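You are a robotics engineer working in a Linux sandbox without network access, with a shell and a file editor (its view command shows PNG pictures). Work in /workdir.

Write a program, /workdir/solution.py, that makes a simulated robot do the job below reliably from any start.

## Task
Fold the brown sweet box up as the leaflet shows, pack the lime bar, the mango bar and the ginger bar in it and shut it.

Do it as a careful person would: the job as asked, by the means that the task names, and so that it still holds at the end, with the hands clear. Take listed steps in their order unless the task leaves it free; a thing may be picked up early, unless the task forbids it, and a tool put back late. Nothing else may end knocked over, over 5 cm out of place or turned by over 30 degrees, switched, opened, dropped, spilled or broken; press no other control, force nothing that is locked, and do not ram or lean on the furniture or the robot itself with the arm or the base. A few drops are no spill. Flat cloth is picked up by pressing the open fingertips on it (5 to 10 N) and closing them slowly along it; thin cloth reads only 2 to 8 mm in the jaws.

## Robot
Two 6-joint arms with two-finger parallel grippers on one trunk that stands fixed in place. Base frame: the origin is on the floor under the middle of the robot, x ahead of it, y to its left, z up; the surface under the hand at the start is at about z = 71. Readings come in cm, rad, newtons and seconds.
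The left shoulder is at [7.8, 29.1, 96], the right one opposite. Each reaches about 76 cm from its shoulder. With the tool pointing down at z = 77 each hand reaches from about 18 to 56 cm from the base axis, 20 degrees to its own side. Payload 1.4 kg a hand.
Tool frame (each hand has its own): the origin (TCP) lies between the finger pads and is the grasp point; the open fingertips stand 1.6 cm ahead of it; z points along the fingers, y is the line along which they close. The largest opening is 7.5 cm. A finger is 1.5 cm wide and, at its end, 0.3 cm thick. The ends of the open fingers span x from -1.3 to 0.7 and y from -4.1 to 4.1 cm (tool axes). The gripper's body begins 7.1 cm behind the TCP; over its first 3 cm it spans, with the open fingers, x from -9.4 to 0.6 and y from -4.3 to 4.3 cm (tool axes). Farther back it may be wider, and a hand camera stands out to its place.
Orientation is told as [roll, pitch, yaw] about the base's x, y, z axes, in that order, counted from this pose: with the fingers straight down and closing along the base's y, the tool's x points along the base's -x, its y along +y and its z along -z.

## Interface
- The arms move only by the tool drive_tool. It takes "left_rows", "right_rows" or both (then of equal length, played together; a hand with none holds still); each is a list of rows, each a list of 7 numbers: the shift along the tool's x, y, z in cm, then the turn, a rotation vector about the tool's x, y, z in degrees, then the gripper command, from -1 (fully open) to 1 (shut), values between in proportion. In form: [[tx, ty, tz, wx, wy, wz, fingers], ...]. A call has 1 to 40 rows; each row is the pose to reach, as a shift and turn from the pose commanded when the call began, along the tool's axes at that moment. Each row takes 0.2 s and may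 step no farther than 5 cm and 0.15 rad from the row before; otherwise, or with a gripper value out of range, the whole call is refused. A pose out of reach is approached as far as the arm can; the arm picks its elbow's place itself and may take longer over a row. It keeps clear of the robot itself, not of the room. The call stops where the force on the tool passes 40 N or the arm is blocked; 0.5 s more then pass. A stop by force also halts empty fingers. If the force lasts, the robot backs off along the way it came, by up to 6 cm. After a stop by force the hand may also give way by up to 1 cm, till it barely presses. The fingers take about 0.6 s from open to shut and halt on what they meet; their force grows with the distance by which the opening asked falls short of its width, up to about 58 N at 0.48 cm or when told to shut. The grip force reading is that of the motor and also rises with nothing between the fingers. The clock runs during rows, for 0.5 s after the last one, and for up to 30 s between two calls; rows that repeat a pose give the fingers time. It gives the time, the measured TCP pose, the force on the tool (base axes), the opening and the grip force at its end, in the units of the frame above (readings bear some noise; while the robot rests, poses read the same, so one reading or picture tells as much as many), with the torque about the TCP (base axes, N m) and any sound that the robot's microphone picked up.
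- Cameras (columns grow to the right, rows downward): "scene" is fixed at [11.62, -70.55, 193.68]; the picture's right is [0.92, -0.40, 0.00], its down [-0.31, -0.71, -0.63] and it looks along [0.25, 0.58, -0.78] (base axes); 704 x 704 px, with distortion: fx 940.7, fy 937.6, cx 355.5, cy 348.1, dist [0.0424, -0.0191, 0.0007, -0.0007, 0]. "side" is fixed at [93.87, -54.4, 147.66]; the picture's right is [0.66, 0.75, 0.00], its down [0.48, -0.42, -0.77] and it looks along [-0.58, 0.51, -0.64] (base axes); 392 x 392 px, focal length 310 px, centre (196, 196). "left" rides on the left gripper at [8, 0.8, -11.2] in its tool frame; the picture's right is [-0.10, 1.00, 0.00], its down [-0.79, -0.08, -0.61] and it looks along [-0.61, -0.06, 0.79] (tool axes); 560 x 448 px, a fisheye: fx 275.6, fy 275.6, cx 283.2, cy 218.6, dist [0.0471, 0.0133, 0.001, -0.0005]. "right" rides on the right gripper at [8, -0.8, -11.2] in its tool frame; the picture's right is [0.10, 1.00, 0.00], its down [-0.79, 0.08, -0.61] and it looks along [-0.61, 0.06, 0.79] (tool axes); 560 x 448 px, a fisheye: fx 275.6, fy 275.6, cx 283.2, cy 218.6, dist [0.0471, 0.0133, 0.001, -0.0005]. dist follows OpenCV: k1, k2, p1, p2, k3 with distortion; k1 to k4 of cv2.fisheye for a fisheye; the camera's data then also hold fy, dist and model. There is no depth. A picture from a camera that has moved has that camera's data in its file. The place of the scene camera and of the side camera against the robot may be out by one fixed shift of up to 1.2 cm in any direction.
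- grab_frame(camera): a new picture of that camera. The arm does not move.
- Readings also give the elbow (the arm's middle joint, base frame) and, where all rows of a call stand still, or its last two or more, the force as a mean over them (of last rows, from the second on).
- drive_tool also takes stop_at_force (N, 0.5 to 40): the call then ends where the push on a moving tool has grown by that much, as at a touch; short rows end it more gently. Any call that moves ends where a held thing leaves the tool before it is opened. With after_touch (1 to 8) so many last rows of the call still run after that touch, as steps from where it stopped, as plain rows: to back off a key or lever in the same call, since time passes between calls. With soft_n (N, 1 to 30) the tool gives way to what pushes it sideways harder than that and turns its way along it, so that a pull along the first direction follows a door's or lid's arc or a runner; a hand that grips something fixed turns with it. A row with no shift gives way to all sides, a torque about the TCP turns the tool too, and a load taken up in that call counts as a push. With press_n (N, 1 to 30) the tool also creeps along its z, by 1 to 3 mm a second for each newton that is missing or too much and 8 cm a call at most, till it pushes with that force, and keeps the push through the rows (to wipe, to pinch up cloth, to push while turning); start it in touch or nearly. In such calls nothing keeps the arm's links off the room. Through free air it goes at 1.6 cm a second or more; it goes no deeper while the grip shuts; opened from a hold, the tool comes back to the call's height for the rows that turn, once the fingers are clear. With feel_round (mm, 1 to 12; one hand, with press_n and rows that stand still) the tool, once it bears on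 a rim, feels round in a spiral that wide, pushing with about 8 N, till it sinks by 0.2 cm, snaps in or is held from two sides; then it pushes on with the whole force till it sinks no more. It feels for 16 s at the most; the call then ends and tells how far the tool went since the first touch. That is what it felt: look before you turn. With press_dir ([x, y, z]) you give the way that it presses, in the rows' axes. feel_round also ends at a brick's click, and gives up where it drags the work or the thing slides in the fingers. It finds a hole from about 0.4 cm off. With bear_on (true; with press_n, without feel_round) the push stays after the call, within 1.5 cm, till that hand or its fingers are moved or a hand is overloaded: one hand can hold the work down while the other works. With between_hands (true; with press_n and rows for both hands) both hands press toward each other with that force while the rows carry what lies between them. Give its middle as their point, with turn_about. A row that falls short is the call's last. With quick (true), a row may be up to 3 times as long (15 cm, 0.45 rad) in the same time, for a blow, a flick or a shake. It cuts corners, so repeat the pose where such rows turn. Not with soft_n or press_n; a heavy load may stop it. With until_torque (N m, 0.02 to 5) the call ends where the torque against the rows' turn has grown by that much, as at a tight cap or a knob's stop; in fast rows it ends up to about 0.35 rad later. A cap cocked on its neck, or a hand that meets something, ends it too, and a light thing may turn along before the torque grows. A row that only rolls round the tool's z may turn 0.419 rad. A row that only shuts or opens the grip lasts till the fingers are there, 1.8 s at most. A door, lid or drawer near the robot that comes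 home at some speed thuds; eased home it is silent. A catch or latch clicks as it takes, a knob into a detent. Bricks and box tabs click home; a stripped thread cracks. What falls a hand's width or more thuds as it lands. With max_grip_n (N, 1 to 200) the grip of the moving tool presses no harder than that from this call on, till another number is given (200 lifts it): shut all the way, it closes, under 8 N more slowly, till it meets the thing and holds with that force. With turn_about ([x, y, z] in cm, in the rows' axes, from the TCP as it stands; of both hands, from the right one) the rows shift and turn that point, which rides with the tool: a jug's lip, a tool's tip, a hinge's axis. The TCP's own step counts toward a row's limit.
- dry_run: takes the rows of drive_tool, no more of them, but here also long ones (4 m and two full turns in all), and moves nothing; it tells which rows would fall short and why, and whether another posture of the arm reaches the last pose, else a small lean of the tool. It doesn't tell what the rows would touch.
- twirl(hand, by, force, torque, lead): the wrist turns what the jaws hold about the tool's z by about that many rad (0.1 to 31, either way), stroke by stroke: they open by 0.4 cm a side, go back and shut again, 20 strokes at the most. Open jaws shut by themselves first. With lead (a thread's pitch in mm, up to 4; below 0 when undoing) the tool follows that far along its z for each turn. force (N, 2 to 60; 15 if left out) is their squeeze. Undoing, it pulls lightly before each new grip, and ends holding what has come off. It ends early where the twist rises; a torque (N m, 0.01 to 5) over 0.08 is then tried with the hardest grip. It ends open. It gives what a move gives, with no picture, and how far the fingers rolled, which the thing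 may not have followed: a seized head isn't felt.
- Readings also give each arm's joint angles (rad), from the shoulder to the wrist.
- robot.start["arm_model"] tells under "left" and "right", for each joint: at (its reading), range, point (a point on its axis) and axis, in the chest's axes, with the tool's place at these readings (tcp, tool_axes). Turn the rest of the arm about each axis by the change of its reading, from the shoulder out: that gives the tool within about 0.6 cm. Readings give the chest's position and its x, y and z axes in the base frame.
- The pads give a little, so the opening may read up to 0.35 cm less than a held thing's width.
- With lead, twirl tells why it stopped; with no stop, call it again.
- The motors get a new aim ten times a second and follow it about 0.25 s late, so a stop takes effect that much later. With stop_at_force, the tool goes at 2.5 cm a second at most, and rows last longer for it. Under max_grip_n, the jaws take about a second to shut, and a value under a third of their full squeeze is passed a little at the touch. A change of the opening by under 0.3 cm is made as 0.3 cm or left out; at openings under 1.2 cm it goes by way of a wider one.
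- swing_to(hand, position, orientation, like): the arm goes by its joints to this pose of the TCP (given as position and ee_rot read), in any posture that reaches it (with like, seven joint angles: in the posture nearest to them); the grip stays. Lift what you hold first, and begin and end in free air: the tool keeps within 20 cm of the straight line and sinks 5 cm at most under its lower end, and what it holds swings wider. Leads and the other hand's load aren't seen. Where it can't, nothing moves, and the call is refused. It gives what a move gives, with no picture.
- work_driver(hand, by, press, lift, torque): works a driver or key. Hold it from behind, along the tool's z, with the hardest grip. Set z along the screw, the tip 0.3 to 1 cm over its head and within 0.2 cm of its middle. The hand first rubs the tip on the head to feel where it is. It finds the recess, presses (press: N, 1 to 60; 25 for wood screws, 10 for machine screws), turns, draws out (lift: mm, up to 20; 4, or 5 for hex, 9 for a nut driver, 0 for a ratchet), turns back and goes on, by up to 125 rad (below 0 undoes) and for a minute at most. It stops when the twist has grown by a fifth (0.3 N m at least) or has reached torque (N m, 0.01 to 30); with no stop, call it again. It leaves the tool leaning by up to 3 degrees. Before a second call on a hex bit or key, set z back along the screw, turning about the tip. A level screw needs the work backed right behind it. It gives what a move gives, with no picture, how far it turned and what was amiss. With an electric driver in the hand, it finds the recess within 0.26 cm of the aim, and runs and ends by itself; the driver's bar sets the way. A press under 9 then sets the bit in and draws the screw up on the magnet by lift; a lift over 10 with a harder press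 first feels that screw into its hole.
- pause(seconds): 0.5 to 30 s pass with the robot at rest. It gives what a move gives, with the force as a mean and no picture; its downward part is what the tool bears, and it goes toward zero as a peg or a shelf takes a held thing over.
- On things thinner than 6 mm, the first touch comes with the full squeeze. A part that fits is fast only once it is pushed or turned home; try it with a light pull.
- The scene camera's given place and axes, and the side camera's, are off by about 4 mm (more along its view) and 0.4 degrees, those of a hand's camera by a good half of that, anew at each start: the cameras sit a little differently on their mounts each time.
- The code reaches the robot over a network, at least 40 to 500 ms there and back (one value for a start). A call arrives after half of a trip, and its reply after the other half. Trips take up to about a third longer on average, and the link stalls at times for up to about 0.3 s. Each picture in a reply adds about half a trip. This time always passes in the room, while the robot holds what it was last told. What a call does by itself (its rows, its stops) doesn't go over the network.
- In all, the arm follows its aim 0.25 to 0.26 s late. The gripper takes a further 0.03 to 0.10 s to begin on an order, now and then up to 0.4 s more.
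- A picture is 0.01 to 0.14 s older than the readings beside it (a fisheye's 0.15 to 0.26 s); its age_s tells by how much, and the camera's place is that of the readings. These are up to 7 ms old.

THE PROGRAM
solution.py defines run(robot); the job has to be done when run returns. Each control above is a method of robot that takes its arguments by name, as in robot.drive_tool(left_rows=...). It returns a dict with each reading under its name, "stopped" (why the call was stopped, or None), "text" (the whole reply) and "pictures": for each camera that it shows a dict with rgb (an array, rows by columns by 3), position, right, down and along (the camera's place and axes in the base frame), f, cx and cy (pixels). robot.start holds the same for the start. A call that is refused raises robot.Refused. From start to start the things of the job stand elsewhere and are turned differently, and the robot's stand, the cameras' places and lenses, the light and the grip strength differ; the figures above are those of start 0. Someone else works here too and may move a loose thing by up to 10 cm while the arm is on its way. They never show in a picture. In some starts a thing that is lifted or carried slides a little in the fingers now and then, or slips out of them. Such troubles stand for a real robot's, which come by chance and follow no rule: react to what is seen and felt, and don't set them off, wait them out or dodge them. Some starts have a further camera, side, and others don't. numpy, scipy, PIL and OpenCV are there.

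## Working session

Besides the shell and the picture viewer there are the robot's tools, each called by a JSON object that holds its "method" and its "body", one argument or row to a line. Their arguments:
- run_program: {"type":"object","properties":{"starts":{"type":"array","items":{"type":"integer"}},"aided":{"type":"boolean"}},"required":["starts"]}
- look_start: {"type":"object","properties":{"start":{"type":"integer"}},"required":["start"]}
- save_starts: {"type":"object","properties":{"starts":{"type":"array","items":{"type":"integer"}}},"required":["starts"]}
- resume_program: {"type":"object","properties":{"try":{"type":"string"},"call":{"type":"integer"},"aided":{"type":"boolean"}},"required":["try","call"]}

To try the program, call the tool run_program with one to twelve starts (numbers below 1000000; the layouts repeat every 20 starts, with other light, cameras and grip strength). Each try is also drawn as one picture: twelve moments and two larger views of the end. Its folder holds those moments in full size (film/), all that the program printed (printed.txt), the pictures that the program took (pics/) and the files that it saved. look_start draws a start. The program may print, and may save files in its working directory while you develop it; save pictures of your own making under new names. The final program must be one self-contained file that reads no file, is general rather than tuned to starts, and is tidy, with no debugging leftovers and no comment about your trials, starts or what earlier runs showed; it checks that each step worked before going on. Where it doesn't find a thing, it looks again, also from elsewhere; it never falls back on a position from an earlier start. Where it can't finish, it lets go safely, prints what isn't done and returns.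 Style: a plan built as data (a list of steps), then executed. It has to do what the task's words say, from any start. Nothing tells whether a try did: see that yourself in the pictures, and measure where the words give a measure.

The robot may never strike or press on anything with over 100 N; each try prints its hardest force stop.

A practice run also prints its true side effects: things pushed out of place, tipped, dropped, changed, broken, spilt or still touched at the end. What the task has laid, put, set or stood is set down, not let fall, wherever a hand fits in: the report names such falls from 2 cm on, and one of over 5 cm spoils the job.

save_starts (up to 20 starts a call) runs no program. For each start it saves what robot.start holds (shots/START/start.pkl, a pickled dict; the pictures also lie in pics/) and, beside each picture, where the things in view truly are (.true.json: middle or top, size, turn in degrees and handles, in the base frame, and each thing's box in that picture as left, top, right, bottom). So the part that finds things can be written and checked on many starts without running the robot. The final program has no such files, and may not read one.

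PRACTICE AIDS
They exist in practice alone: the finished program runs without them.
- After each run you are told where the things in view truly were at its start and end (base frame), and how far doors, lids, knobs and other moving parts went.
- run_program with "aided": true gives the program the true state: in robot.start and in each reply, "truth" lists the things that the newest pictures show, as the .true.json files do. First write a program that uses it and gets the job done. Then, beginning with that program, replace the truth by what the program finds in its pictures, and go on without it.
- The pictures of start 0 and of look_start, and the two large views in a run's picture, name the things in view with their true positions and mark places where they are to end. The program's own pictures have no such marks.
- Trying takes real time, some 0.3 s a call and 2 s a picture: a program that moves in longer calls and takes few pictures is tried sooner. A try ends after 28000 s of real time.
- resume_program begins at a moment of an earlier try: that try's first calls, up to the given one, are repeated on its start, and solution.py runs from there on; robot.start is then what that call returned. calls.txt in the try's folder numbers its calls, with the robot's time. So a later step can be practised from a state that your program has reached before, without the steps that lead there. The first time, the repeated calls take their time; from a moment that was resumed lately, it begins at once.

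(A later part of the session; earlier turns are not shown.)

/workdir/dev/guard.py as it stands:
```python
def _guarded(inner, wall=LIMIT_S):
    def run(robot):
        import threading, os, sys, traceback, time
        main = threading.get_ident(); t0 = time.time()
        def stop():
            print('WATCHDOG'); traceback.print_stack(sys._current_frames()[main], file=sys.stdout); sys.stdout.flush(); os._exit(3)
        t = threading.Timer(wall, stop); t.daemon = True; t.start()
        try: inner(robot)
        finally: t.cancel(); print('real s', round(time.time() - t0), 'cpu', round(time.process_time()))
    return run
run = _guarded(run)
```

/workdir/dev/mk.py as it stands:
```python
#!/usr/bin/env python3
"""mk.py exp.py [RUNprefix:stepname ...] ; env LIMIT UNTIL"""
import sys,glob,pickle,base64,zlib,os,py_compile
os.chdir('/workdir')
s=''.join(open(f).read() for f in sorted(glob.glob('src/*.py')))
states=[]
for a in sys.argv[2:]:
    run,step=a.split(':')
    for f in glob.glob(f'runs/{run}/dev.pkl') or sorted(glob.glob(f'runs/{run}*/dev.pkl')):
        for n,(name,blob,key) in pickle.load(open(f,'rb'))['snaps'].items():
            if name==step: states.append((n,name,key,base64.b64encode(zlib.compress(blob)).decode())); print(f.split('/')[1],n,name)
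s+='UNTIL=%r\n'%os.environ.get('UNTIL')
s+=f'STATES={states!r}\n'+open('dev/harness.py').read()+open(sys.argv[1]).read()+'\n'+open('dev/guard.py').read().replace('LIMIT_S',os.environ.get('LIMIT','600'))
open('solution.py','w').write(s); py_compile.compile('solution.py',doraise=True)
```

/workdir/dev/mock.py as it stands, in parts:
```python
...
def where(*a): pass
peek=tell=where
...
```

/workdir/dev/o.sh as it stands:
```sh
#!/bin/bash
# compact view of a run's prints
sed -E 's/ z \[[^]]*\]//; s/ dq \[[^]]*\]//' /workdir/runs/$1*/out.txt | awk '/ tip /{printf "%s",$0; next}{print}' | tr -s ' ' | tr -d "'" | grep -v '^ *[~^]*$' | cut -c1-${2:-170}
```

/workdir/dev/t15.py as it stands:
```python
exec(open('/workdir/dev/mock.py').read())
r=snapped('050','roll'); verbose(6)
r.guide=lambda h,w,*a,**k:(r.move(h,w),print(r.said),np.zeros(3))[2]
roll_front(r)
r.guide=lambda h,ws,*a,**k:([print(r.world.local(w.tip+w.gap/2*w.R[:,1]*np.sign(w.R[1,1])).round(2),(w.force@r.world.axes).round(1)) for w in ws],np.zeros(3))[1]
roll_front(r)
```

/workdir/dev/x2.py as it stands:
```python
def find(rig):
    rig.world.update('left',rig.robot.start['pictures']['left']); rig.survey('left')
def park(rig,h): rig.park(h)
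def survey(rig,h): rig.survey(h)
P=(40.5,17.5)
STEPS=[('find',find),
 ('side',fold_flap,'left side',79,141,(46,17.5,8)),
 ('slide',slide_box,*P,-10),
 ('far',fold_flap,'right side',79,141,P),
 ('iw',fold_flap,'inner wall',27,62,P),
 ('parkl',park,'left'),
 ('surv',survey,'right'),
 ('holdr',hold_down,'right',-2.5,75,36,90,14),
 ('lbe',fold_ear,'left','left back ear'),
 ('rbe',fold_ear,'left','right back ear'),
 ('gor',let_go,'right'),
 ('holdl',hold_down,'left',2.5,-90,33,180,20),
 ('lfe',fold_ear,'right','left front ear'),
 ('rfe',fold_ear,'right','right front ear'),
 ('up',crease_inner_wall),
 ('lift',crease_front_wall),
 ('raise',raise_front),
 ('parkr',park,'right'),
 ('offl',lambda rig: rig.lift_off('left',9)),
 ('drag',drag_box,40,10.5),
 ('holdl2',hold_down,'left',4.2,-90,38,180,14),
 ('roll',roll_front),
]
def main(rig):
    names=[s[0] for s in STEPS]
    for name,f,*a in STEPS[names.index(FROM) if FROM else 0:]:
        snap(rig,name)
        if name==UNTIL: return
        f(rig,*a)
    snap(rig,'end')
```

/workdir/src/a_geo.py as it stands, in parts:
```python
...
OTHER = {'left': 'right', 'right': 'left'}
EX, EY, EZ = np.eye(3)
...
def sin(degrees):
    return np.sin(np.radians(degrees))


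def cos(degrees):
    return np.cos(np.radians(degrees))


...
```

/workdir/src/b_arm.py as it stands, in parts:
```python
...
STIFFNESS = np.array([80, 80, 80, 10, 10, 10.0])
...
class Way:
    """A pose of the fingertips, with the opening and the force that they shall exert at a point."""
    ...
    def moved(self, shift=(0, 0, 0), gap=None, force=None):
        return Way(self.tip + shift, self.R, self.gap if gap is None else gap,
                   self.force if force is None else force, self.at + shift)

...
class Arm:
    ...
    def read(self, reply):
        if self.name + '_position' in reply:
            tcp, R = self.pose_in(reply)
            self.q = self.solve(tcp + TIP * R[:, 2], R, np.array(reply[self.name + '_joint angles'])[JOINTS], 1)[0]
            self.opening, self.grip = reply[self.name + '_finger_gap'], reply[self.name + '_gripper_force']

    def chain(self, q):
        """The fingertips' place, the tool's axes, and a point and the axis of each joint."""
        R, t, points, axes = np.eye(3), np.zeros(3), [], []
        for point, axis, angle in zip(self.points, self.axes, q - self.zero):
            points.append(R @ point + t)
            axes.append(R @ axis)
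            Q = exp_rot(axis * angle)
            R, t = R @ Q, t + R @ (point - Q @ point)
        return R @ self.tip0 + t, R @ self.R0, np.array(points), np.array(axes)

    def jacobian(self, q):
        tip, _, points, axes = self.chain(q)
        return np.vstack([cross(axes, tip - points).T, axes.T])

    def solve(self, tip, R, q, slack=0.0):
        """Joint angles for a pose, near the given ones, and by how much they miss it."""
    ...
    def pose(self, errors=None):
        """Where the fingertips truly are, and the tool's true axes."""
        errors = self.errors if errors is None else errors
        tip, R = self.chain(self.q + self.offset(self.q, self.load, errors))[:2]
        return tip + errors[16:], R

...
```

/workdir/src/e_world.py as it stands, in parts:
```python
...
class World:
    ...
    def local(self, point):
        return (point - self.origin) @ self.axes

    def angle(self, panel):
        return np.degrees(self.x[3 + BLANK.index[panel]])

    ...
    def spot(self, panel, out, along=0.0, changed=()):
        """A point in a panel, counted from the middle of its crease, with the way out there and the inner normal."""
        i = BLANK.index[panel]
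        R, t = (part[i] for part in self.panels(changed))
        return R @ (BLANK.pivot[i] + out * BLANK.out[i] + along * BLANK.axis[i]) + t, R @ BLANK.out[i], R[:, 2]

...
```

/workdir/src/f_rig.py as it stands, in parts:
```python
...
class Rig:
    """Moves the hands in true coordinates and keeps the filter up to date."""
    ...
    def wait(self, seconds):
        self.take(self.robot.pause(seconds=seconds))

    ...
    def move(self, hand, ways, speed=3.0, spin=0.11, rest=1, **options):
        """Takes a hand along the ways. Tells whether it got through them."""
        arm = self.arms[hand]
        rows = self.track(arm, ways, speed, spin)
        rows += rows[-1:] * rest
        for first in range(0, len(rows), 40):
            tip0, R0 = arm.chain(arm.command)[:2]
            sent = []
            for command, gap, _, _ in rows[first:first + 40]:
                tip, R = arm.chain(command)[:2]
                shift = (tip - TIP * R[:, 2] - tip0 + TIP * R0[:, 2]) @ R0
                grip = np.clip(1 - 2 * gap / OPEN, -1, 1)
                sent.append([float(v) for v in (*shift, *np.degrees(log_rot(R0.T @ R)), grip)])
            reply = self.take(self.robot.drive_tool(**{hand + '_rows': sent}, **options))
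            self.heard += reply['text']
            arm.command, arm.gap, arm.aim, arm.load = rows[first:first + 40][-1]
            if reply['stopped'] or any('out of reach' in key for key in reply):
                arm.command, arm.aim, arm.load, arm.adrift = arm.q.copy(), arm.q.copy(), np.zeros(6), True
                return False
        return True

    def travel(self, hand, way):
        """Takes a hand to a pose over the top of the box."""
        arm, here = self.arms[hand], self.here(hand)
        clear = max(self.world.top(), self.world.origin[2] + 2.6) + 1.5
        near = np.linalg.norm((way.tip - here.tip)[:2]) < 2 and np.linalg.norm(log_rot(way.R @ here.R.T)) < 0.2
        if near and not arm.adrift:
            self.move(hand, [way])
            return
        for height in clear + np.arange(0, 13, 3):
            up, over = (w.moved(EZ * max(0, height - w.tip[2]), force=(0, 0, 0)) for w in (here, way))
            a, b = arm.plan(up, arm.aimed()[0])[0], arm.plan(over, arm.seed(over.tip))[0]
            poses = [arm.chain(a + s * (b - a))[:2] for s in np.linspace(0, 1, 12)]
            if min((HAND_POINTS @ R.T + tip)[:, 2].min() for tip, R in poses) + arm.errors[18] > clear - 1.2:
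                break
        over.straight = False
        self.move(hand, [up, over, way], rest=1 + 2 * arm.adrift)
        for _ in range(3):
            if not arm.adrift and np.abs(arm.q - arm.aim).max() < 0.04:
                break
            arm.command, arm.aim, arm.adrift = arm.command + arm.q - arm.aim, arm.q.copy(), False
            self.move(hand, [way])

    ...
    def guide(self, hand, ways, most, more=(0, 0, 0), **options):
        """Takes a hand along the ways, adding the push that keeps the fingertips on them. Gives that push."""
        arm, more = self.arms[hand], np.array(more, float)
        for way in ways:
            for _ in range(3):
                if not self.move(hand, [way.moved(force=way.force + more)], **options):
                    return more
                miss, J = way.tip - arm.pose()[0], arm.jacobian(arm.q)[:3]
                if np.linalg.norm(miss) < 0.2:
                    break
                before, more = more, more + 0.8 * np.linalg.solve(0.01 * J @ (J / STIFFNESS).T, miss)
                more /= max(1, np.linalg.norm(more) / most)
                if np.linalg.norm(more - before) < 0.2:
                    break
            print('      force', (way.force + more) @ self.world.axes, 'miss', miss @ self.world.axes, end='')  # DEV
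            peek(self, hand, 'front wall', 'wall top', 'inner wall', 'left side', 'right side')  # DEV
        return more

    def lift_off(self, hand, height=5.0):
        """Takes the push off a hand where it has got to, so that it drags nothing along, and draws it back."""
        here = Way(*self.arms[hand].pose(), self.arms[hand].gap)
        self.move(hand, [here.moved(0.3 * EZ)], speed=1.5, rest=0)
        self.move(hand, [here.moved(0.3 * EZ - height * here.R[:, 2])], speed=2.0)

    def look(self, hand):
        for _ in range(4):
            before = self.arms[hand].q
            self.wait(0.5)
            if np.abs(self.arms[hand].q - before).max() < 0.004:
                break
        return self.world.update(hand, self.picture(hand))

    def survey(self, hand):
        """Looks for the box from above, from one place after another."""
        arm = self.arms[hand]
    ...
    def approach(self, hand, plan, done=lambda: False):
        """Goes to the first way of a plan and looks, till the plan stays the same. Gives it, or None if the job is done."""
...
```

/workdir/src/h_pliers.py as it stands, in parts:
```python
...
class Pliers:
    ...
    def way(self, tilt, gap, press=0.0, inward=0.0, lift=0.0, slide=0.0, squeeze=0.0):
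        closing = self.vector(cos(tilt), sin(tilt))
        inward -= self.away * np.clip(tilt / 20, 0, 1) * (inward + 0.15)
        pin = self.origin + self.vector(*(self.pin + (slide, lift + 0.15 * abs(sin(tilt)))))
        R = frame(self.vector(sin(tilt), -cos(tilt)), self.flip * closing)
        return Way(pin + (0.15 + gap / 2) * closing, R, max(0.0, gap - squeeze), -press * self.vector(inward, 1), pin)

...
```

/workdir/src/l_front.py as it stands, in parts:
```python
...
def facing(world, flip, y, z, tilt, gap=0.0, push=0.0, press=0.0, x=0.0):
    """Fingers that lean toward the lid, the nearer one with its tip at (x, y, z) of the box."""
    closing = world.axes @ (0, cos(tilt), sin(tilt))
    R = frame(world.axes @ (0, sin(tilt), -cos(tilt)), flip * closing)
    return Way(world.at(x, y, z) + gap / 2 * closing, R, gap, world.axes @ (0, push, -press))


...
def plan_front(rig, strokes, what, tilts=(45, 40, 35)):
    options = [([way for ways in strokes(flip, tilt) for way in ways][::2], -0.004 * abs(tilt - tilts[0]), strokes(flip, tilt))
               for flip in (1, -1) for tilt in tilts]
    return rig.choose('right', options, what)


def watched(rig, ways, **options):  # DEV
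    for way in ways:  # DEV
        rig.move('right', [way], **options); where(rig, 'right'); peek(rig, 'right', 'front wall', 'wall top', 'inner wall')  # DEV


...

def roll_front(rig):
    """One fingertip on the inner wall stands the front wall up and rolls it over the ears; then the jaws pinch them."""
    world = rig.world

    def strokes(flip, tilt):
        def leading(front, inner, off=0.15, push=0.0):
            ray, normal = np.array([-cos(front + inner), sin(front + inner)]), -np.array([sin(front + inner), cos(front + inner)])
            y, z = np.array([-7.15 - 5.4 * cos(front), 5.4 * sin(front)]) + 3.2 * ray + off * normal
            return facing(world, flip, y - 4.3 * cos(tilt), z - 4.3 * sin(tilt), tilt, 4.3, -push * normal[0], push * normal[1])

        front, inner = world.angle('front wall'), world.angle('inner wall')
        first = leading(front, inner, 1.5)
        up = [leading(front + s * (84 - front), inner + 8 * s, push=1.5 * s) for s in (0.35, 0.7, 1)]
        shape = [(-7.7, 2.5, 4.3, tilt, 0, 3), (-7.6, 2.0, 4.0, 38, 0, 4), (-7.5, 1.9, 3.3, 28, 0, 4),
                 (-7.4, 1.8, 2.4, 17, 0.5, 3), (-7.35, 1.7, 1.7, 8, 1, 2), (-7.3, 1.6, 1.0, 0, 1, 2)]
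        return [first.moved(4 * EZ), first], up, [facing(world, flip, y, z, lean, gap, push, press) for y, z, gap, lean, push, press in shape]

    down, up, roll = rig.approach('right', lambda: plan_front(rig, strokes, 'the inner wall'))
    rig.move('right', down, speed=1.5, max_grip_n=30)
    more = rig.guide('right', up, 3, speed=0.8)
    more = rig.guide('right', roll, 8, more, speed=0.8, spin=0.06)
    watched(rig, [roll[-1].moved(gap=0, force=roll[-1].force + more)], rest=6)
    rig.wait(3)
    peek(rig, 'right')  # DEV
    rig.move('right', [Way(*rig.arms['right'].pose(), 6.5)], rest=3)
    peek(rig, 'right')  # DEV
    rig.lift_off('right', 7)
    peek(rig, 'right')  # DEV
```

View /workdir/v/a.png

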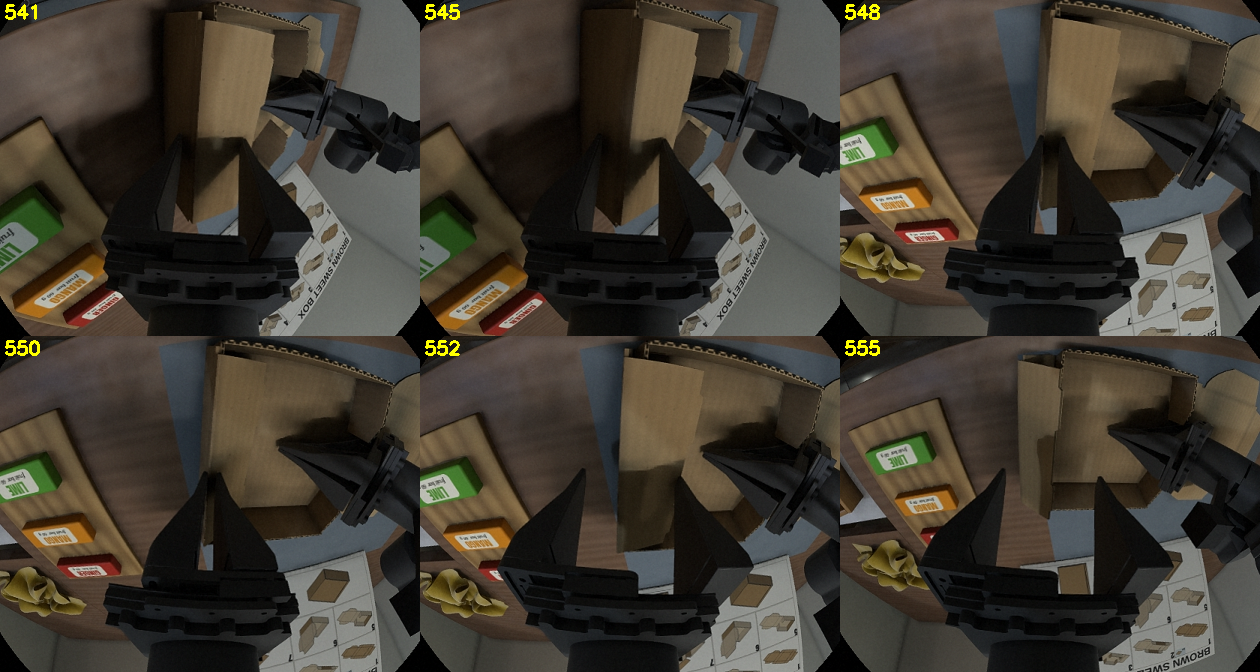

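```bash
cd /workdir
python3 - <<'E'
s=open('src/f_rig.py').read()
old=s[s.index("            if reply['stopped'] or any("):s.index("    def travel(")]
new='''            if reply['stopped'] or any('out of reach' in key for key in reply):
                self.recover(hand, reply)
                return False
        return True

    def recover(self, hand, reply):
        """A stop takes the push off both hands. Puts it back on one that holds the box down."""
        other = OTHER[hand]
        self.arms[hand].anchor()
        hold = self.holds.pop(other, None)
        if hold is None:
            self.arms[other].adrift = True
            return
        if np.linalg.norm(reply[other + '_wrist_force']) < 0.4 * np.linalg.norm(hold.force):
            self.arms[other].anchor()
            self.move(other, [hold.moved(force=(0, 0, 0)), hold], speed=1.0)
        self.holds[other] = hold

'''
s=s.replace(old,new)
old=s[s.index("            for _ in range(3):\n                if not self.move(hand, [way.moved(force=way.force + more)]"):s.index("            print('      force'")]
new='''            for _ in range(4):
                arrived = self.move(hand, [way.moved(force=way.force + more)], **options)
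                miss, J = way.tip - arm.pose()[0], arm.jacobian(arm.q)[:3]
                if arrived:
                    before, more = more, more + np.linalg.solve(0.01 * J @ (J / STIFFNESS).T, miss)
                    more /= max(1, np.linalg.norm(more) / most)
                    if np.linalg.norm(miss) < 0.25 or np.linalg.norm(more - before) < 0.2:
                        break
'''
s=s.replace(old,new)
s=s.replace('''        here = Way(*self.arms[hand].pose(), self.arms[hand].gap)
''','''        here = Way(*self.arms[hand].pose(), self.arms[hand].gap)
        self.holds.pop(hand, None)
''')
open('src/f_rig.py','w').write(s)
s=open('src/b_arm.py').read()
s=s.replace('''    def chain(self, q):''','''    def anchor(self):
        """After a stop the robot takes the measured pose for its command."""
        self.command, self.aim, self.load, self.adrift = self.q.copy(), self.q.copy(), np.zeros(6), True

    def chain(self, q):''')
open('src/b_arm.py','w').write(s)
s=open('src/l_front.py').read()
i=s.index('def roll_front')
s=s[:i]+'''def roll_front(rig):
    """One fingertip on the inner wall stands the front wall up and rolls it over the ears; then the jaws pinch them."""
    world = rig.world

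    def strokes(flip, tilt):
        def leading(y, z, lean, gap, push=0.0, press=0.0):
            return facing(world, flip, y - gap * cos(lean), z - gap * sin(lean), lean, gap, push, press)

        def on_face(front, inner, off=0.15, push=0.0):
            ray, normal = np.array([-cos(front + inner), sin(front + inner)]), -np.array([sin(front + inner), cos(front + inner)])
            y, z = np.array([-7.15 - 5.4 * cos(front), 5.4 * sin(front)]) + 3.2 * ray + off * normal
            return leading(y, z, tilt, 5, -push * normal[0], push * normal[1])

        front, inner = world.angle('front wall'), world.angle('inner wall')
        first = on_face(front, inner, 1.5)
        up = [on_face(front + s * (84 - front), inner + 8 * s, push=1.5 * s) for s in (0.35, 0.7, 1)]
        roll = [(-4.7, 6.1, tilt, 5, 0.5, 3), (-4.65, 5.4, tilt, 5, 0, 4.5), (-4.5, 4.45, 36, 4.4, -0.5, 5), (-4.6, 3.45, 27, 3.3, 0, 5),
                (-5.1, 2.5, 17, 2.4, 0, 4), (-5.65, 1.95, 8, 1.7, 0, 3), (-6.3, 1.6, 0, 1.0, 0, 2)]
        return [first.moved(4 * EZ), first], up, [leading(*step) for step in roll]

    down, up, roll = rig.approach('right', lambda: plan_front(rig, strokes, 'the inner wall'))
    rig.move('right', down, speed=1.5, max_grip_n=30)
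    more = rig.guide('right', up, 3, speed=0.8)
    more = rig.guide('right', roll, 8, more, speed=0.8, spin=0.06)
    watched(rig, [roll[-1].moved(gap=0, force=roll[-1].force + more)], rest=6)
    rig.wait(3)
    peek(rig, 'right')  # DEV
    rig.move('right', [Way(*rig.arms['right'].pose(), 6.5)], rest=3)
    peek(rig, 'right')  # DEV
    rig.lift_off('right', 7)
    peek(rig, 'right')  # DEV
'''
open('src/l_front.py','w').write(s)
E
python3 dev/t15.py | head -3; dev/mk.py dev/x2.py 050:roll
```

```text
    the inner wall ok | ok | ok | J6=-0.11@0 apart=0.12@5 | J6=-0.13@0 apart=0.12@5 | J6=-0.13@0 miss=0.03@0 apart=0.12@5
r at [-0.  -6.6  5.1] tilt 45 az 90 x 180 q [ 32.  43. 107.  -4.  58.  52.] cap 1.00
r at [-0.  -6.8  1.6] tilt 0 az 10 x 180 q [42. 67. 51. 62. 90. 53.] cap 1.00
050_start1 524 roll
```

{"method": "resume_program", "body": {
  "try": "050_start1",
  "call": 524,
  "aided": true
}}

```text
start 1: the program ran to its end; ended at 948 s after 59 calls; force stops 0; side effects: sweets is still touched; picture: runs/053_start1/film.png
truly, at the start (base frame, cm): brown sweet box middle [48.5, 18.4, 73.1], turned -6.0 degrees; lime bar middle [40.9, -11.4, 74.7], turned -91.0 degrees; brown sweet box inside top [48.5, 18.5, 73.3], turned -6.0 degrees; mango bar middle [48.9, -11.4, 74.7], turned -91.0 degrees; ginger bar middle [56.9, -11.5, 74.7], turned -91.0 degrees; brown sweet box left side middle [38.0, 19.6, 73.1], turned to -0.0 degrees (shut 90.0, open 0.0); brown sweet box left front ear middle [36.9, 9.9, 73.1], turned to -0.0 degrees (shut 90.0, open 0.0); brown sweet box left back ear middle [39.1, 29.0, 73.1], turned to 0.0 degrees (shut 90.0, open 0.0); sweets board middle [48.9, -11.4, 73.4], turned -91.0 degrees; brown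 sweet box front wall middle [47.4, 8.9, 73.1], turned to -0.0 degrees (shut 90.0, open 0.0); brown sweet box wall top middle [47.1, 6.2, 73.1], turned to -0.0 degrees (shut 90.0, open 0.0); brown sweet box back wall middle [49.5, 27.8, 73.1], turned to -0.0 degrees (shut 90.0, open 0.0); brown sweet box inner wall middle [46.8, 3.6, 73.1], turned to 0.0 degrees (shut 90.0, open 0.0); brown sweet box left lid wing middle [41.2, 38.2, 73.1], turned to 0.0 degrees (shut 90.0, open 0.0); brown sweet box right side middle [58.9, 17.2, 73.1], turned to -0.0 degrees (shut 90.0, open 0.0); brown sweet box lid middle [50.6, 36.8, 73.1], turned to 0.0 degrees (shut 90.0, open 0.0)
truly, at the end (base frame, cm): brown sweet box middle [42.2, 11.6, 73.1], turned -11.0 degrees; lime bar middle [40.9, -11.4, 74.7], turned -91.0 degrees; brown sweet box inside top [42.2, 11.7, 73.3], turned -11.0 degrees; mango bar middle [48.9, -11.4, 74.7], turned -91.0 degrees; ginger bar middle [56.9, -11.5, 74.7], turned -91.0 degrees; brown sweet box back wall middle [44.0, 20.9, 73.2], turned to 0.0 degrees (shut 90.0, open 0.0); brown sweet box inner wall middle [40.5, 2.7, 79.1], turned to 79.9 degrees (shut 90.0, open 0.0); brown sweet box right back ear middle [49.4, 17.6, 75.9], turned to 80.6 degrees (shut 90.0, open 0.0); brown sweet box left back ear middle [37.7, 19.6, 75.9], turned to 83.9 degrees (shut 90.0, open 0.0); brown sweet box wall top middle [40.3, 1.4, 77.1], turned to 0.1 degrees (shut 90.0, open 0.0); brown sweet box front wall middle [40.6, 3.1, 75.0], turned to 50.9 degrees (shut 90.0, open 0.0); brown sweet box right side middle [50.6, 10.0, 75.5], turned to 79.5 degrees (shut 90.0, open 0.0); brown sweet box left front ear middle [35.4, 5.8, 75.9], turned to 87.4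 degrees (shut 90.0, open 0.0); brown sweet box left side middle [33.8, 13.1, 75.5], turned to 81.1 degrees (shut 90.0, open 0.0); brown sweet box right front ear middle [46.5, 3.8, 76.0], turned to 90.2 degrees (shut 90.0, open 0.0); brown sweet box lid middle [45.6, 29.8, 73.2], turned to -0.0 degrees (shut 90.0, open 0.0)
truly, parts that move: brown sweet box left side turns from 90 (shut) to 0 (open) degrees: -0 at the start, -0 to 90.6 on the way, 81.1 at the end; brown sweet box left front ear turns from 90 (shut) to 0 (open) degrees: -0 at the start, -0 to 95.6 on the way, 87.4 at the end; brown sweet box left back ear turns from 90 (shut) to 0 (open) degrees: 0 at the start, 0 to 83.9 on the way, 83.9 at the end; brown sweet box front wall turns from 90 (shut) to 0 (open) degrees: -0 at the start, -0 to 80.7 on the way, 50.9 at the end; brown sweet box wall top turns from 90 (shut) to 0 (open) degrees: -0 at the start, -4 to 2.2 on the way, 0.1 at the end; brown sweet box back wall turns from 90 (shut) to 0 (open) degrees: -0 at the start, -0 to -0 on the way, 0 at the end; brown sweet box inner wall turns from 90 (shut) to 0 (open) degrees: 0 at the start, 0 to 123.2 on the way, 79.9 at the end; brown sweet box left lid wing turns from 90 (shut) to 0 (open) degrees: 0 at the start, 0 to 0 on the way, 0 at the end
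real s 144 cpu 2
```

```bash
cd /workdir && dev/o.sh 053 200
```

```text
resumed roll 524 mismatch 0.02
== roll @525 t=886.0
 #528 r 0.72/82 box 40.3 11.3 -10 err(-1.8 -0.1 -0.1 1 t0) ls 79/81 lfe 87/87 lbe 83/84 rs 70/72 rfe 90/90 rbe 80/81 fw 50/49 iw 62/64
 force [-0.95 -0.32 -0.03] miss [-0.08 -0.06 -0.04] #533 true {iw: 78.3, fw: 54.6, rs: 71.7, ls: 80.9}
 force [-0.57 0.22 -0.12] miss [ 0.19 -0.03 0.13] #536 true {iw: 87.1, fw: 61.8, rs: 71.7, ls: 80.9}
 force [ 0.25 2.36 -0.09] miss [0.19 0.26 0.36] #541 true {iw: 96.9, fw: 64.6, rs: 72.0, ls: 80.9}
 force [ 1.46 7.22 -7.09] miss [ 0.24 0.25 -0.15] #546 true {iw: 98.1, fw: 66.1, rs: 72.5, ls: 80.9}
 force [ 1.46 5.78 -9.84] miss [ 0.26 0.14 -0.63] #551 true {iw: 100.3, fw: 66.5, rs: 73.9, ls: 80.9}
 force [ 1.69 4.12 -11.31] miss [ 0.24 -0.05 -0.74] #556 true {iw: 109.2, wt: -3.2, fw: 70.4, rfe: 102.5, rs: 80.4, ls: 81.8}
 force [ 1.71 4.59 -11.33] miss [ 0.18 0.07 -0.31] #558 true {iw: 120.2, fw: 68.8, rfe: 100.7, rs: 91.9, ls: 89.9}
 force [ 1.67 3.43 -11.03] miss [ 0.12 -0.18 -0.54] #563 true {iw: 123.2, wt: -3.7, fw: 70.6, rfe: 101.3, rs: 92.0, ls: 90.3}
 force [ 1.76 0.74 -10.77] miss [-0.03 -0.67 -0.65] #568 true {iw: 121.8, fw: 76.8, wt: -2.6, rfe: 101.4, rs: 92.0, ls: 88.9}
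 force [ 0.93 -2.35 -9.59] miss [-0.23 -0.99 -0.62] #573 true {iw: 119.6, fw: 80.5, rfe: 101.4, rs: 92.0, ls: 87.4}
 r tip [ 0.2 -5.85 2.22] gap 4.14 #575 true {iw: 119.8, fw: 80.6, rfe: 101.3, rs: 92.0, ls: 87.4}
 #577 true {iw: 119.9, fw: 80.7, rfe: 101.0, lfe: 88.7, rbe: 80.7, lbe: 83.9, rs: 92.0, ls: 87.4}
 #579 true {fw: 61.0, iw: 80.1, lfe: 87.4, rfe: 90.2, rbe: 80.6, lbe: 83.9, rs: 79.5, ls: 81.1}
 #582 true {iw: 79.9, rbe: 80.6, lbe: 83.9, fw: 50.9, rs: 79.5, lfe: 87.4, ls: 81.1, rfe: 90.2}
== end @583 t=947.6
```

```bash
cd /workdir && python3 - <<'E'
s=open('src/l_front.py').read()
i=s.index('def roll_front'); j=s.index("    down, up, roll = rig.approach")
s=s[:i]+'''def roll_front(rig):
    """One finger stands the front wall up while the other rolls the inner wall over the ears; then they pinch them."""
    world = rig.world

    def strokes(flip, tilt):
        def behind(angle, radius, lean, gap, push, press):
            y, z = -7.15 - radius * cos(angle) - 0.15 * sin(angle), radius * sin(angle) - 0.15 * cos(angle)
            return facing(world, flip, y, z, lean, gap, push, press)

        point, _, normal = world.spot('inner wall', 3.1)
        _, y, z = world.local(point - 1.5 * normal)
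        first = facing(world, flip, y - 3.9 * cos(tilt), z - 3.9 * sin(tilt), tilt, 3.9)
        up = [behind(angle, 4.2, tilt, 3.9, 1.8, 0) for angle in np.linspace(world.angle('front wall') + 12, 85, 3)]
        roll = [(86, 3.4, tilt, 3.9, 1.8, 2.5), (87, 2.7, tilt, 4.0, 1.5, 4.5), (88, 2.0, 38, 3.9, 1, 6), (89, 1.9, 28, 3.2, 1, 6),
                (90, 1.8, 17, 2.3, 1, 5), (90, 1.7, 8, 1.6, 1, 4), (90, 1.6, 0, 1.0, 1, 3)]
        return [first.moved(4 * EZ), first], up, [behind(*step) for step in roll]

'''+s[j:]
open('src/l_front.py','w').write(s)
E
python3 dev/t15.py | head -20; dev/mk.py dev/x2.py 050:roll
```

```text
    the inner wall ok | ok | ok | J6=-0.11@0 apart=0.11@5 | J6=-0.12@0 apart=0.11@5 | J6=-0.13@0 apart=0.11@5
r at [ 0.  -6.3  5.5] tilt 45 az 90 x 180 q [ 32.  42. 107.  -3.  58.  52.] cap 1.00
r at [-0.  -6.8  1.6] tilt 0 az 10 x 180 q [42. 67. 51. 62. 90. 53.] cap 1.00
    the inner wall ok | ok | ok | J6=-0.11@0 apart=0.11@5 | J6=-0.12@0 apart=0.11@5 | J6=-0.13@0 apart=0.11@5
[ 0.   -6.57  6.35] [0.  1.8 0. ]
[ 0.   -5.77  6.73] [0.  1.8 0. ]
[ 0.   -4.91  6.93] [0.  1.8 0. ]
[ 0.   -4.78  6.14] [ 0.   1.8 -2.5]
[-0.   -4.61  5.52] [-0.   1.5 -4.5]
[ 0.   -4.3   4.39] [-0.  1. -6.]
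[ 0.   -4.51  3.4 ] [-0.  1. -6.]
[-0.   -5.1   2.47] [-0.  1. -5.]
[-0.   -5.72  1.92] [-0.  1. -4.]
[-0.  -6.3  1.6] [-0.  1. -3.]
050_start1 524 roll
```

{"method": "resume_program", "body": {
  "try": "050_start1",
  "call": 524,
  "aided": true
}}

```text
start 1: the program ran to its end; ended at 950 s after 60 calls; force stops 0; side effects: sweets is still touched; picture: runs/054_start1/film.png
truly, at the start (base frame, cm): brown sweet box middle [48.5, 18.4, 73.1], turned -6.0 degrees; lime bar middle [40.9, -11.4, 74.7], turned -91.0 degrees; brown sweet box inside top [48.5, 18.5, 73.3], turned -6.0 degrees; mango bar middle [48.9, -11.4, 74.7], turned -91.0 degrees; ginger bar middle [56.9, -11.5, 74.7], turned -91.0 degrees; brown sweet box left side middle [38.0, 19.6, 73.1], turned to -0.0 degrees (shut 90.0, open 0.0); brown sweet box left front ear middle [36.9, 9.9, 73.1], turned to -0.0 degrees (shut 90.0, open 0.0); brown sweet box left back ear middle [39.1, 29.0, 73.1], turned to 0.0 degrees (shut 90.0, open 0.0); sweets board middle [48.9, -11.4, 73.4], turned -91.0 degrees; brown sweet box front wall middle [47.4, 8.9, 73.1], turned to -0.0 degrees (shut 90.0, open 0.0); brown sweet box wall top middle [47.1, 6.2, 73.1], turned to -0.0 degrees (shut 90.0, open 0.0); brown sweet box back wall middle [49.5, 27.8, 73.1], turned to -0.0 degrees (shut 90.0, open 0.0); brown sweet box inner wall middle [46.8, 3.6, 73.1], turned to 0.0 degrees (shut 90.0, open 0.0); brown sweet box left lid wing middle [41.2, 38.2, 73.1], turned to 0.0 degrees (shut 90.0, open 0.0); brown sweet box right side middle [58.9, 17.2, 73.1], turned to -0.0 degrees (shut 90.0, open 0.0); brown sweet box lid middle [50.6, 36.8, 73.1], turned to 0.0 degrees (shut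 90.0, open 0.0)
truly, at the end (base frame, cm): brown sweet box middle [42.1, 11.5, 73.1], turned -11.0 degrees; lime bar middle [40.9, -11.4, 74.7], turned -91.0 degrees; brown sweet box inside top [42.1, 11.7, 73.3], turned -11.0 degrees; mango bar middle [48.9, -11.4, 74.7], turned -91.0 degrees; ginger bar middle [56.9, -11.5, 74.7], turned -91.0 degrees; brown sweet box back wall middle [43.9, 20.9, 73.1], turned to 0.0 degrees (shut 90.0, open 0.0); brown sweet box right back ear middle [49.4, 17.5, 75.9], turned to 80.6 degrees (shut 90.0, open 0.0); brown sweet box inner wall middle [40.6, 3.8, 78.3], turned to 79.1 degrees (shut 90.0, open 0.0); brown sweet box left back ear middle [37.6, 19.6, 75.9], turned to 83.9 degrees (shut 90.0, open 0.0); brown sweet box wall top middle [40.2, 1.7, 77.3], turned to 30.2 degrees (shut 90.0, open 0.0); brown sweet box right side middle [50.5, 9.9, 75.5], turned to 79.5 degrees (shut 90.0, open 0.0); brown sweet box front wall middle [40.5, 3.1, 75.0], turned to 53.1 degrees (shut 90.0, open 0.0); brown sweet box left side middle [33.7, 13.1, 75.5], turned to 81.1 degrees (shut 90.0, open 0.0); brown sweet box right front ear middle [46.4, 3.6, 76.0], turned to 87.3 degrees (shut 90.0, open 0.0); brown sweet box left front ear middle [35.3, 5.7, 75.9], turned to 87.2 degrees (shut 90.0, open 0.0); brown sweet box lid middle [45.6, 29.7, 73.1], turned to -0.0 degrees (shut 90.0, open 0.0)
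truly, parts that move: brown sweet box left side turns from 90 (shut) to 0 (open) degrees: -0 at the start, -0 to 87.8 on the way, 81.1 at the end; brown sweet box left front ear turns from 90 (shut) to 0 (open) degrees: -0 at the start, -0 to 105.7 on the way, 87.2 at the end; brown sweet box left back ear turns from 90 (shut) to 0 (open) degrees: 0 at the start, 0 to 83.9 on the way, 83.9 at the end; brown sweet box front wall turns from 90 (shut) to 0 (open) degrees: -0 at the start, -0 to 92.6 on the way, 53.1 at the end; brown sweet box wall top turns from 90 (shut) to 0 (open) degrees: -0 at the start, -2.7 to 57.7 on the way, 30.2 at the end; brown sweet box back wall turns from 90 (shut) to 0 (open) degrees: -0 at the start, -0 to -0 on the way, 0 at the end; brown sweet box inner wall turns from 90 (shut) to 0 (open) degrees: 0 at the start, 0 to 129.3 on the way, 79.1 at the end; brown sweet box left lid wing turns from 90 (shut) to 0 (open) degrees: 0 at the start, 0 to 0 on the way, 0 at the end
real s 131 cpu 2
```

```bash
cd /workdir && dev/o.sh 054 200
```

```text
resumed roll 524 mismatch 0.02
== roll @525 t=886.0
 #528 r 0.76/77 box 40.3 11.3 -10 err(-1.8 -0.1 -0.1 1 t0) ls 79/81 lfe 87/87 lbe 83/84 rs 70/72 rfe 90/90 rbe 80/81 fw 49/49 iw 63/64
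 force [-0.19 2.29 -2.95] miss [-0.34 -0.38 -0.84] #534 true {iw: 80.1, fw: 69.7, rs: 71.7, ls: 80.9}
 force [-0.2 2.87 -2.8 ] miss [-0.33 -0.3 -0.72] #537 true {iw: 80.1, fw: 79.0, rs: 71.7, ls: 80.8}
 force [-0.68 1.71 -2.92] miss [-0.35 -0.39 -0.64] #542 true {iw: 74.9, fw: 90.1, rfe: 102.0, rs: 72.3, ls: 80.8}
 force [-2.34 -0.93 -3.52] miss [-0.22 -0.1 -0.02] #547 true {wt: 2.4, iw: 82.1, fw: 86.0, rfe: 100.4, rs: 73.6, ls: 80.6}
 force [-2.45 1.39 -9.69] miss [-0.16 -0.19 -0.33] #552 true {wt: 2.3, iw: 85.8, fw: 87.9, rfe: 104.1, rs: 75.7, ls: 80.6}
 force [ -0.67 2.97 -13.73] miss [-0.07 -0.31 -0.64] #557 true {wt: 6.5, iw: 90.1, fw: 92.4, rfe: 112.1, lfe: 105.6, rs: 82.1, ls: 81.2}
 force [ 0.61 4.59 -13.12] miss [-0.13 -0.3 -1.39] #562 true {iw: 99.1, fw: 91.9, rfe: 110.4, lfe: 103.5, rs: 83.9, ls: 82.4}
 force [ 0.62 4.13 -12.33] miss [-0.21 -0.48 -2.04] #565 true {wt: -2.7, iw: 106.9, fw: 91.4, rfe: 108.5, lfe: 101.3, rs: 85.6, ls: 83.7}
 force [ 0.16 3.39 -11.63] miss [-0.38 -0.27 -1.28] #569 true {wt: 19.8, iw: 128.0, fw: 90.5, rs: 86.6, ls: 86.5}
 force [ -0.38 2.51 -10.85] miss [-0.43 -0.31 -1.24] #574 true {wt: 48.9, iw: 122.7, fw: 90.5, rs: 87.5, ls: 87.4}
 r tip [ 0.41 -6.6 2.72] gap 0.86 #576 true {wt: 56.1, iw: 121.9, fw: 90.6, rs: 87.6, ls: 87.6}
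 #578 true {wt: 57.7, iw: 121.1, fw: 90.6, rfe: 90.0, rbe: 80.6, lfe: 90.0, lbe: 83.9, rs: 87.8, ls: 87.8}
 #580 true {iw: 79.6, fw: 55.7, wt: 30.3, rfe: 87.3, lfe: 87.2, rbe: 80.6, lbe: 83.9, rs: 80.4, ls: 81.1}
 #583 true {rbe: 80.6, iw: 79.1, lbe: 83.9, wt: 30.2, rs: 79.5, fw: 53.1, ls: 81.1, rfe: 87.3, lfe: 87.2}
== end @584 t=950.3
```

```bash
cd /workdir && python3 - <<'E'
s=open('src/l_front.py').read()
j=s.index("    down, up, roll = rig.approach")
s=s[:j]+'''    down, up, roll = rig.approach('right', lambda: plan_front(rig, strokes, 'the inner wall'))
    rig.move('right', down, speed=1.5, max_grip_n=30)
    more = rig.guide('right', up, 4, speed=0.8)
    more = rig.guide('right', roll, 10, more, speed=0.8, spin=0.06)
    rig.last = roll[-1]
'''
s=s.replace("roll = [(86, 3.4, tilt, 3.9, 1.8, 2.5), (87, 2.7, tilt, 4.0, 1.5, 4.5), (88, 2.0, 38, 3.9, 1, 6), (89, 1.9, 28, 3.2, 1, 6),\n                (90, 1.8, 17, 2.3, 1, 5), (90, 1.7, 8, 1.6, 1, 4), (90, 1.6, 0, 1.0, 1, 3)]",
"roll = [(83, 3.4, tilt, 3.9, 1.5, 2.5), (82, 2.7, tilt, 4.0, 1, 5), (82, 2.0, 38, 3.9, 0.5, 7), (85, 1.9, 28, 3.2, 0.5, 7),\n                (88, 1.8, 17, 2.3, 1, 6), (90, 1.7, 8, 1.6, 1, 4), (90, 1.6, 0, 1.1, 1, 2)]")
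s=s.replace("np.linspace(world.angle('front wall') + 12, 85, 3)","np.linspace(world.angle('front wall') + 12, 83, 3)")
open('src/l_front.py','w').write(s)
s=open('dev/x2.py').read()
s=s.replace(" ('roll',roll_front),\n"," ('roll',roll_front),\n ('home',home),\n")
s=s.replace("P=(40.5",'''def home(rig):
    w=rig.world
    def go(z,gap,press,lean=0,grip=None,rest=4):
        way=facing(w,np.sign(rig.last.R[1,1]),-7.3,z,lean,1.0,1,press).moved(gap=gap)
        rig.move('right',[way],speed=0.8,rest=rest,**({'max_grip_n':grip} if grip else {}))
        print('  go',z,gap,press,lean,grip,'G',rig.arms['right'].grip,end=''); where(rig,'right'); peek(rig,'right','wall top','inner wall','front wall')
    go(1.6,1.1,6); go(0.6,1.1,10); go(0.6,0,10,grip=30)
    go(0.6,1.3,2); go(3.5,1.3,-2); go(3.5,0,0,grip=12); go(0.5,0,14); go(0.5,0,22)
    go(0.6,1.3,2); go(2.5,1.3,-2); go(2.5,1.0,0,lean=10,grip=30); go(0.5,1.0,14,lean=10); go(0.5,0,22,lean=10)
    go(0.6,1.3,2); go(2.5,1.3,-2); go(2.5,0,0,grip=50); go(0.5,0,22); go(0.5,0,22,lean=15)
P=(40.5''')
open('dev/x2.py','w').write(s)
E
dev/mk.py dev/x2.py 050:roll
```

```text
050_start1 524 roll
```

{"method": "resume_program", "body": {
  "try": "050_start1",
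  "call": 524,
  "aided": true
}}

```text
start 1: the program ran to its end; ended at 1011 s after 95 calls; force stops 0; side effects: sweets is still touched; sweets front is still touched; sweets inner is still touched; sweets lid is still touched; picture: runs/055_start1/film.png
truly, at the start (base frame, cm): brown sweet box middle [48.5, 18.4, 73.1], turned -6.0 degrees; lime bar middle [40.9, -11.4, 74.7], turned -91.0 degrees; brown sweet box inside top [48.5, 18.5, 73.3], turned -6.0 degrees; mango bar middle [48.9, -11.4, 74.7], turned -91.0 degrees; ginger bar middle [56.9, -11.5, 74.7], turned -91.0 degrees; brown sweet box left side middle [38.0, 19.6, 73.1], turned to -0.0 degrees (shut 90.0, open 0.0); brown sweet box left front ear middle [36.9, 9.9, 73.1], turned to -0.0 degrees (shut 90.0, open 0.0); brown sweet box left back ear middle [39.1, 29.0, 73.1], turned to 0.0 degrees (shut 90.0, open 0.0); sweets board middle [48.9, -11.4, 73.4], turned -91.0 degrees; brown sweet box front wall middle [47.4, 8.9, 73.1], turned to -0.0 degrees (shut 90.0, open 0.0); brown sweet box wall top middle [47.1, 6.2, 73.1], turned to -0.0 degrees (shut 90.0, open 0.0); brown sweet box back wall middle [49.5, 27.8, 73.1], turned to -0.0 degrees (shut 90.0, open 0.0); brown sweet box inner wall middle [46.8, 3.6, 73.1], turned to 0.0 degrees (shut 90.0, open 0.0); brown sweet box left lid wing middle [41.2, 38.2, 73.1], turned to 0.0 degrees (shut 90.0, open 0.0); brown sweet box right side middle [58.9, 17.2, 73.1], turned to -0.0 degrees (shut 90.0, open 0.0); brown sweet box lid middle [50.6, 36.8, 73.1], turned to 0.0 degrees (shut 90.0, open 0.0)
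truly, at the end (base frame, cm): brown sweet box middle [41.9, 11.5, 74.1], turned -12.0 degrees; lime bar middle [40.9, -11.4, 74.7], turned -91.0 degrees; brown sweet box inside top [41.9, 11.6, 74.2], turned -12.0 degrees; mango bar middle [48.9, -11.4, 74.7], turned -91.0 degrees; ginger bar middle [56.9, -11.5, 74.7], turned -91.0 degrees; brown sweet box front wall middle [40.3, 4.3, 75.5], turned to 90.4 degrees (shut 90.0, open 0.0); brown sweet box inner wall middle [40.5, 4.8, 75.9], turned to 119.7 degrees (shut 90.0, open 0.0); brown sweet box wall top middle [40.3, 4.3, 78.0], turned to 59.0 degrees (shut 90.0, open 0.0); brown sweet box right front ear middle [45.6, 3.4, 75.6], turned to 89.8 degrees (shut 90.0, open 0.0); brown sweet box back wall middle [43.9, 20.7, 74.8], turned to -11.8 degrees (shut 90.0, open 0.0); brown sweet box right back ear middle [48.8, 17.0, 77.4], turned to 80.6 degrees (shut 90.0, open 0.0); brown sweet box left front ear middle [35.2, 5.7, 75.6], turned to 89.8 degrees (shut 90.0, open 0.0); brown sweet box left back ear middle [37.8, 19.2, 77.4], turned to 83.8 degrees (shut 90.0, open 0.0); brown sweet box right side middle [49.9, 9.5, 76.4], turned to 87.9 degrees (shut 90.0, open 0.0); brown sweet box left side middle [33.8, 12.9, 76.4], turned to 87.9 degrees (shut 90.0, open 0.0); brown sweet box lid middle [45.8, 29.5, 74.0], turned to -1.0 degrees (shut 90.0, open 0.0)
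truly, parts that move: brown sweet box left side turns from 90 (shut) to 0 (open) degrees: -0 at the start, -0 to 88.1 on the way, 87.9 at the end; brown sweet box left front ear turns from 90 (shut) to 0 (open) degrees: -0 at the start, -0 to 96.3 on the way, 89.8 at the end; brown sweet box left back ear turns from 90 (shut) to 0 (open) degrees: 0 at the start, 0 to 83.9 on the way, 83.8 at the end; brown sweet box front wall turns from 90 (shut) to 0 (open) degrees: -0 at the start, -0 to 91.3 on the way, 90.4 at the end; brown sweet box wall top turns from 90 (shut) to 0 (open) degrees: -0 at the start, -0 to 59.4 on the way, 59 at the end; brown sweet box back wall turns from 90 (shut) to 0 (open) degrees: -0 at the start, -11.8 to 0.5 on the way, -11.8 at the end; brown sweet box inner wall turns from 90 (shut) to 0 (open) degrees: 0 at the start, 0 to 126.1 on the way, 119.7 at the end; brown sweet box left lid wing turns from 90 (shut) to 0 (open) degrees: 0 at the start, 0 to 0 on the way, 0 at the end
real s 267 cpu 3
```

```bash
cd /workdir && dev/o.sh 055 200
```

```text
resumed roll 524 mismatch 0.02
== roll @525 t=886.0
 #528 r 0.73/75 box 40.3 11.3 -11 err(-1.8 -0.1 -0.1 0 t0) ls 79/81 lfe 87/87 lbe 83/84 rs 70/72 rfe 90/90 rbe 80/81 fw 49/49 iw 63/64
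 force [-0.29 2.05 -3.98] miss [-0.35 -0.4 -0.82] #534 true {iw: 80.1, fw: 69.5, rs: 71.7, ls: 80.9}
 force [-0.25 3.23 -3.73] miss [-0.32 -0.36 -0.75] #537 true {iw: 80.1, fw: 78.5, rs: 71.7, ls: 80.8}
 force [-0.55 1.93 -3.96] miss [-0.29 -0.38 -0.64] #542 true {iw: 75.5, fw: 88.2, rfe: 99.3, rs: 72.1, ls: 80.8}
 force [-1.98 -0.86 -5.01] miss [-0.21 -0.09 -0.07] #547 true {wt: 2.9, iw: 83.7, fw: 83.0, rfe: 98.2, rs: 73.3, ls: 80.8}
 force [ -1.83 0.94 -11.73] miss [-0.08 -0.19 -0.35] #552 true {wt: 2.9, iw: 87.8, fw: 84.0, rfe: 100.9, rs: 75.4, ls: 80.8}
 force [ -1.03 -1.54 -15.9 ] miss [ 0. -0.37 -0.37] #557 true {wt: 3.9, iw: 99.6, fw: 91.2, rfe: 111.8, lfe: 95.6, rs: 85.8, ls: 81.4}
 #558 stopped in row 4 (right hand): the held thing left the tool; the commanded pose is now the measured one
 force [-3.04 -7.82 -2.37] miss [-0.03 0.37 1.21] #563 true {fw: 90.3, iw: 125.9, wt: 29.2, rs: 86.8, ls: 86.8}
 force [-2.5 -4.77 1.78] miss [0.3 0.66 0.53] #568 true {fw: 90.5, iw: 125.4, wt: 37.9, rs: 87.5, ls: 87.5}
 #572 stopped in row 2 (right hand): the held thing left the tool; the commanded pose is now the measured one
 force [-0.17 -2.13 -1.13] miss [ 0.45 -0.04 -0.42] #574 true {iw: 124.5, fw: 90.4, wt: 38.9, rs: 87.8, ls: 87.8}
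 force [ 2.04 -0.72 -5.46] miss [ 0.3 0.02 -0.41] #579 true {iw: 122.0, fw: 90.5, wt: 52.2, rs: 88.0, ls: 88.1}
== home @580 t=952.6
 #581 stopped in row 6 (right hand): the held thing left the tool; the commanded pose is now the measured one
 go 1.6 1.1 6 0 None G 4.3 r tip [-0.47 -6.64 1.75] gap 1.11 #583 true {iw: 120.9, fw: 90.5, wt: 54.3, rs: 88.1, ls: 88.1}
 go 0.6 1.1 10 0 None G 4.1 r tip [-0.28 -6.7 0.23] gap 1.11 #585 true {fw: 90.5, iw: 120.8, wt: 55.8, rs: 88.1, ls: 88.1}
 go 0.6 0 10 0 30 G 35.3 r tip [-0.28 -6.77 0.25] gap 0.84 #587 true {fw: 90.6, iw: 121.3, wt: 58.0, rs: 88.1, ls: 88.1}
 go 0.6 1.3 2 0 None G 1.4 r tip [-0.18 -6.54 0.32] gap 1.32 #589 true {fw: 90.4, iw: 120.6, wt: 53.2, rs: 88.0, ls: 88.1}
 go 3.5 1.3 -2 0 None G 3.6 r tip [-0.03 -6.47 3.04] gap 1.34 #591 true {wt: 45.7, iw: 121.0, fw: 90.2, rs: 87.7, ls: 87.7}
 go 3.5 0 0 0 12 G 8.0 r tip [-0.01 -6.55 3.01] gap 1.13 #593 true {wt: 48.8, iw: 122.5, fw: 90.5, rs: 87.8, ls: 87.8}
 go 0.5 0 14 0 None G 8.6 r tip [ 0.13 -6.63 0.17] gap 0.92 #595 true {fw: 90.6, iw: 120.1, wt: 59.0, rs: 88.0, ls: 88.0}
 go 0.5 0 22 0 None G 8.9 r tip [ 0.06 -6.56 0.11] gap 0.92 #597 true {fw: 90.5, iw: 119.8, wt: 59.4, rs: 88.0, ls: 88.0}
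 go 0.6 1.3 2 0 None G 5.2 r tip [ 0.23 -6.35 0.35] gap 1.39 #599 true {fw: 90.4, iw: 121.4, wt: 51.2, rs: 87.8, ls: 87.8}
 go 2.5 1.3 -2 0 None G 2.4 r tip [ 0.23 -6.4 1.92] gap 1.34 #601 true {iw: 120.8, fw: 90.4, wt: 50.5, rs: 87.8, ls: 87.8}
 go 2.5 1.0 0 10 30 G 19.0 r tip [ 0.35 -6.57 1.97] gap 1.22 #603 true {iw: 121.4, fw: 90.4, wt: 52.3, rs: 87.8, ls: 87.9}
 go 0.5 1.0 14 10 None G 20.1 r tip [ 0.24 -6.47 1.61] gap 1.24 #605 true {iw: 121.0, fw: 90.4, wt: 52.9, rs: 87.9, ls: 87.9}
 go 0.5 0 22 10 None G 30.2 r tip [ 0.04 -6.58 1.41] gap 1.22 #607 true {iw: 120.4, fw: 90.3, wt: 54.3, rs: 87.9, ls: 87.9}
 go 0.6 1.3 2 0 None G 11.6 r tip [ 0.25 -6.3 0.33] gap 1.39 #609 true {fw: 90.5, iw: 121.3, wt: 51.1, rs: 87.6, ls: 87.6}
 #610 stopped in row 3 (right hand): the held thing left the tool; the commanded pose is now the measured one
 go 2.5 1.3 -2 0 None G 2.5 r tip [ 0.38 -6.4 0.53] gap 1.24 #612 true {fw: 90.4, iw: 120.4, wt: 54.4, rs: 87.7, ls: 87.7}
 go 2.5 0 0 0 50 G 43.5 r tip [ 0.2 -6.62 0.81] gap 0.84 #614 true {fw: 90.6, iw: 121.6, wt: 57.7, rs: 87.8, ls: 87.8}
 go 0.5 0 22 0 None G 43.3 r tip [ 0.19 -6.46 0.23] gap 0.84 #616 true {fw: 90.5, iw: 120.3, wt: 59.1, rs: 87.9, ls: 87.9}
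 go 0.5 0 22 15 None G 55.1 r tip [ 0.09 -6.83 0.21] gap 1.05 #618 true {fw: 90.4, iw: 119.8, wt: 58.7, bw: -11.7, rs: 87.9, ls: 87.9}
== end @619 t=1011.3
```

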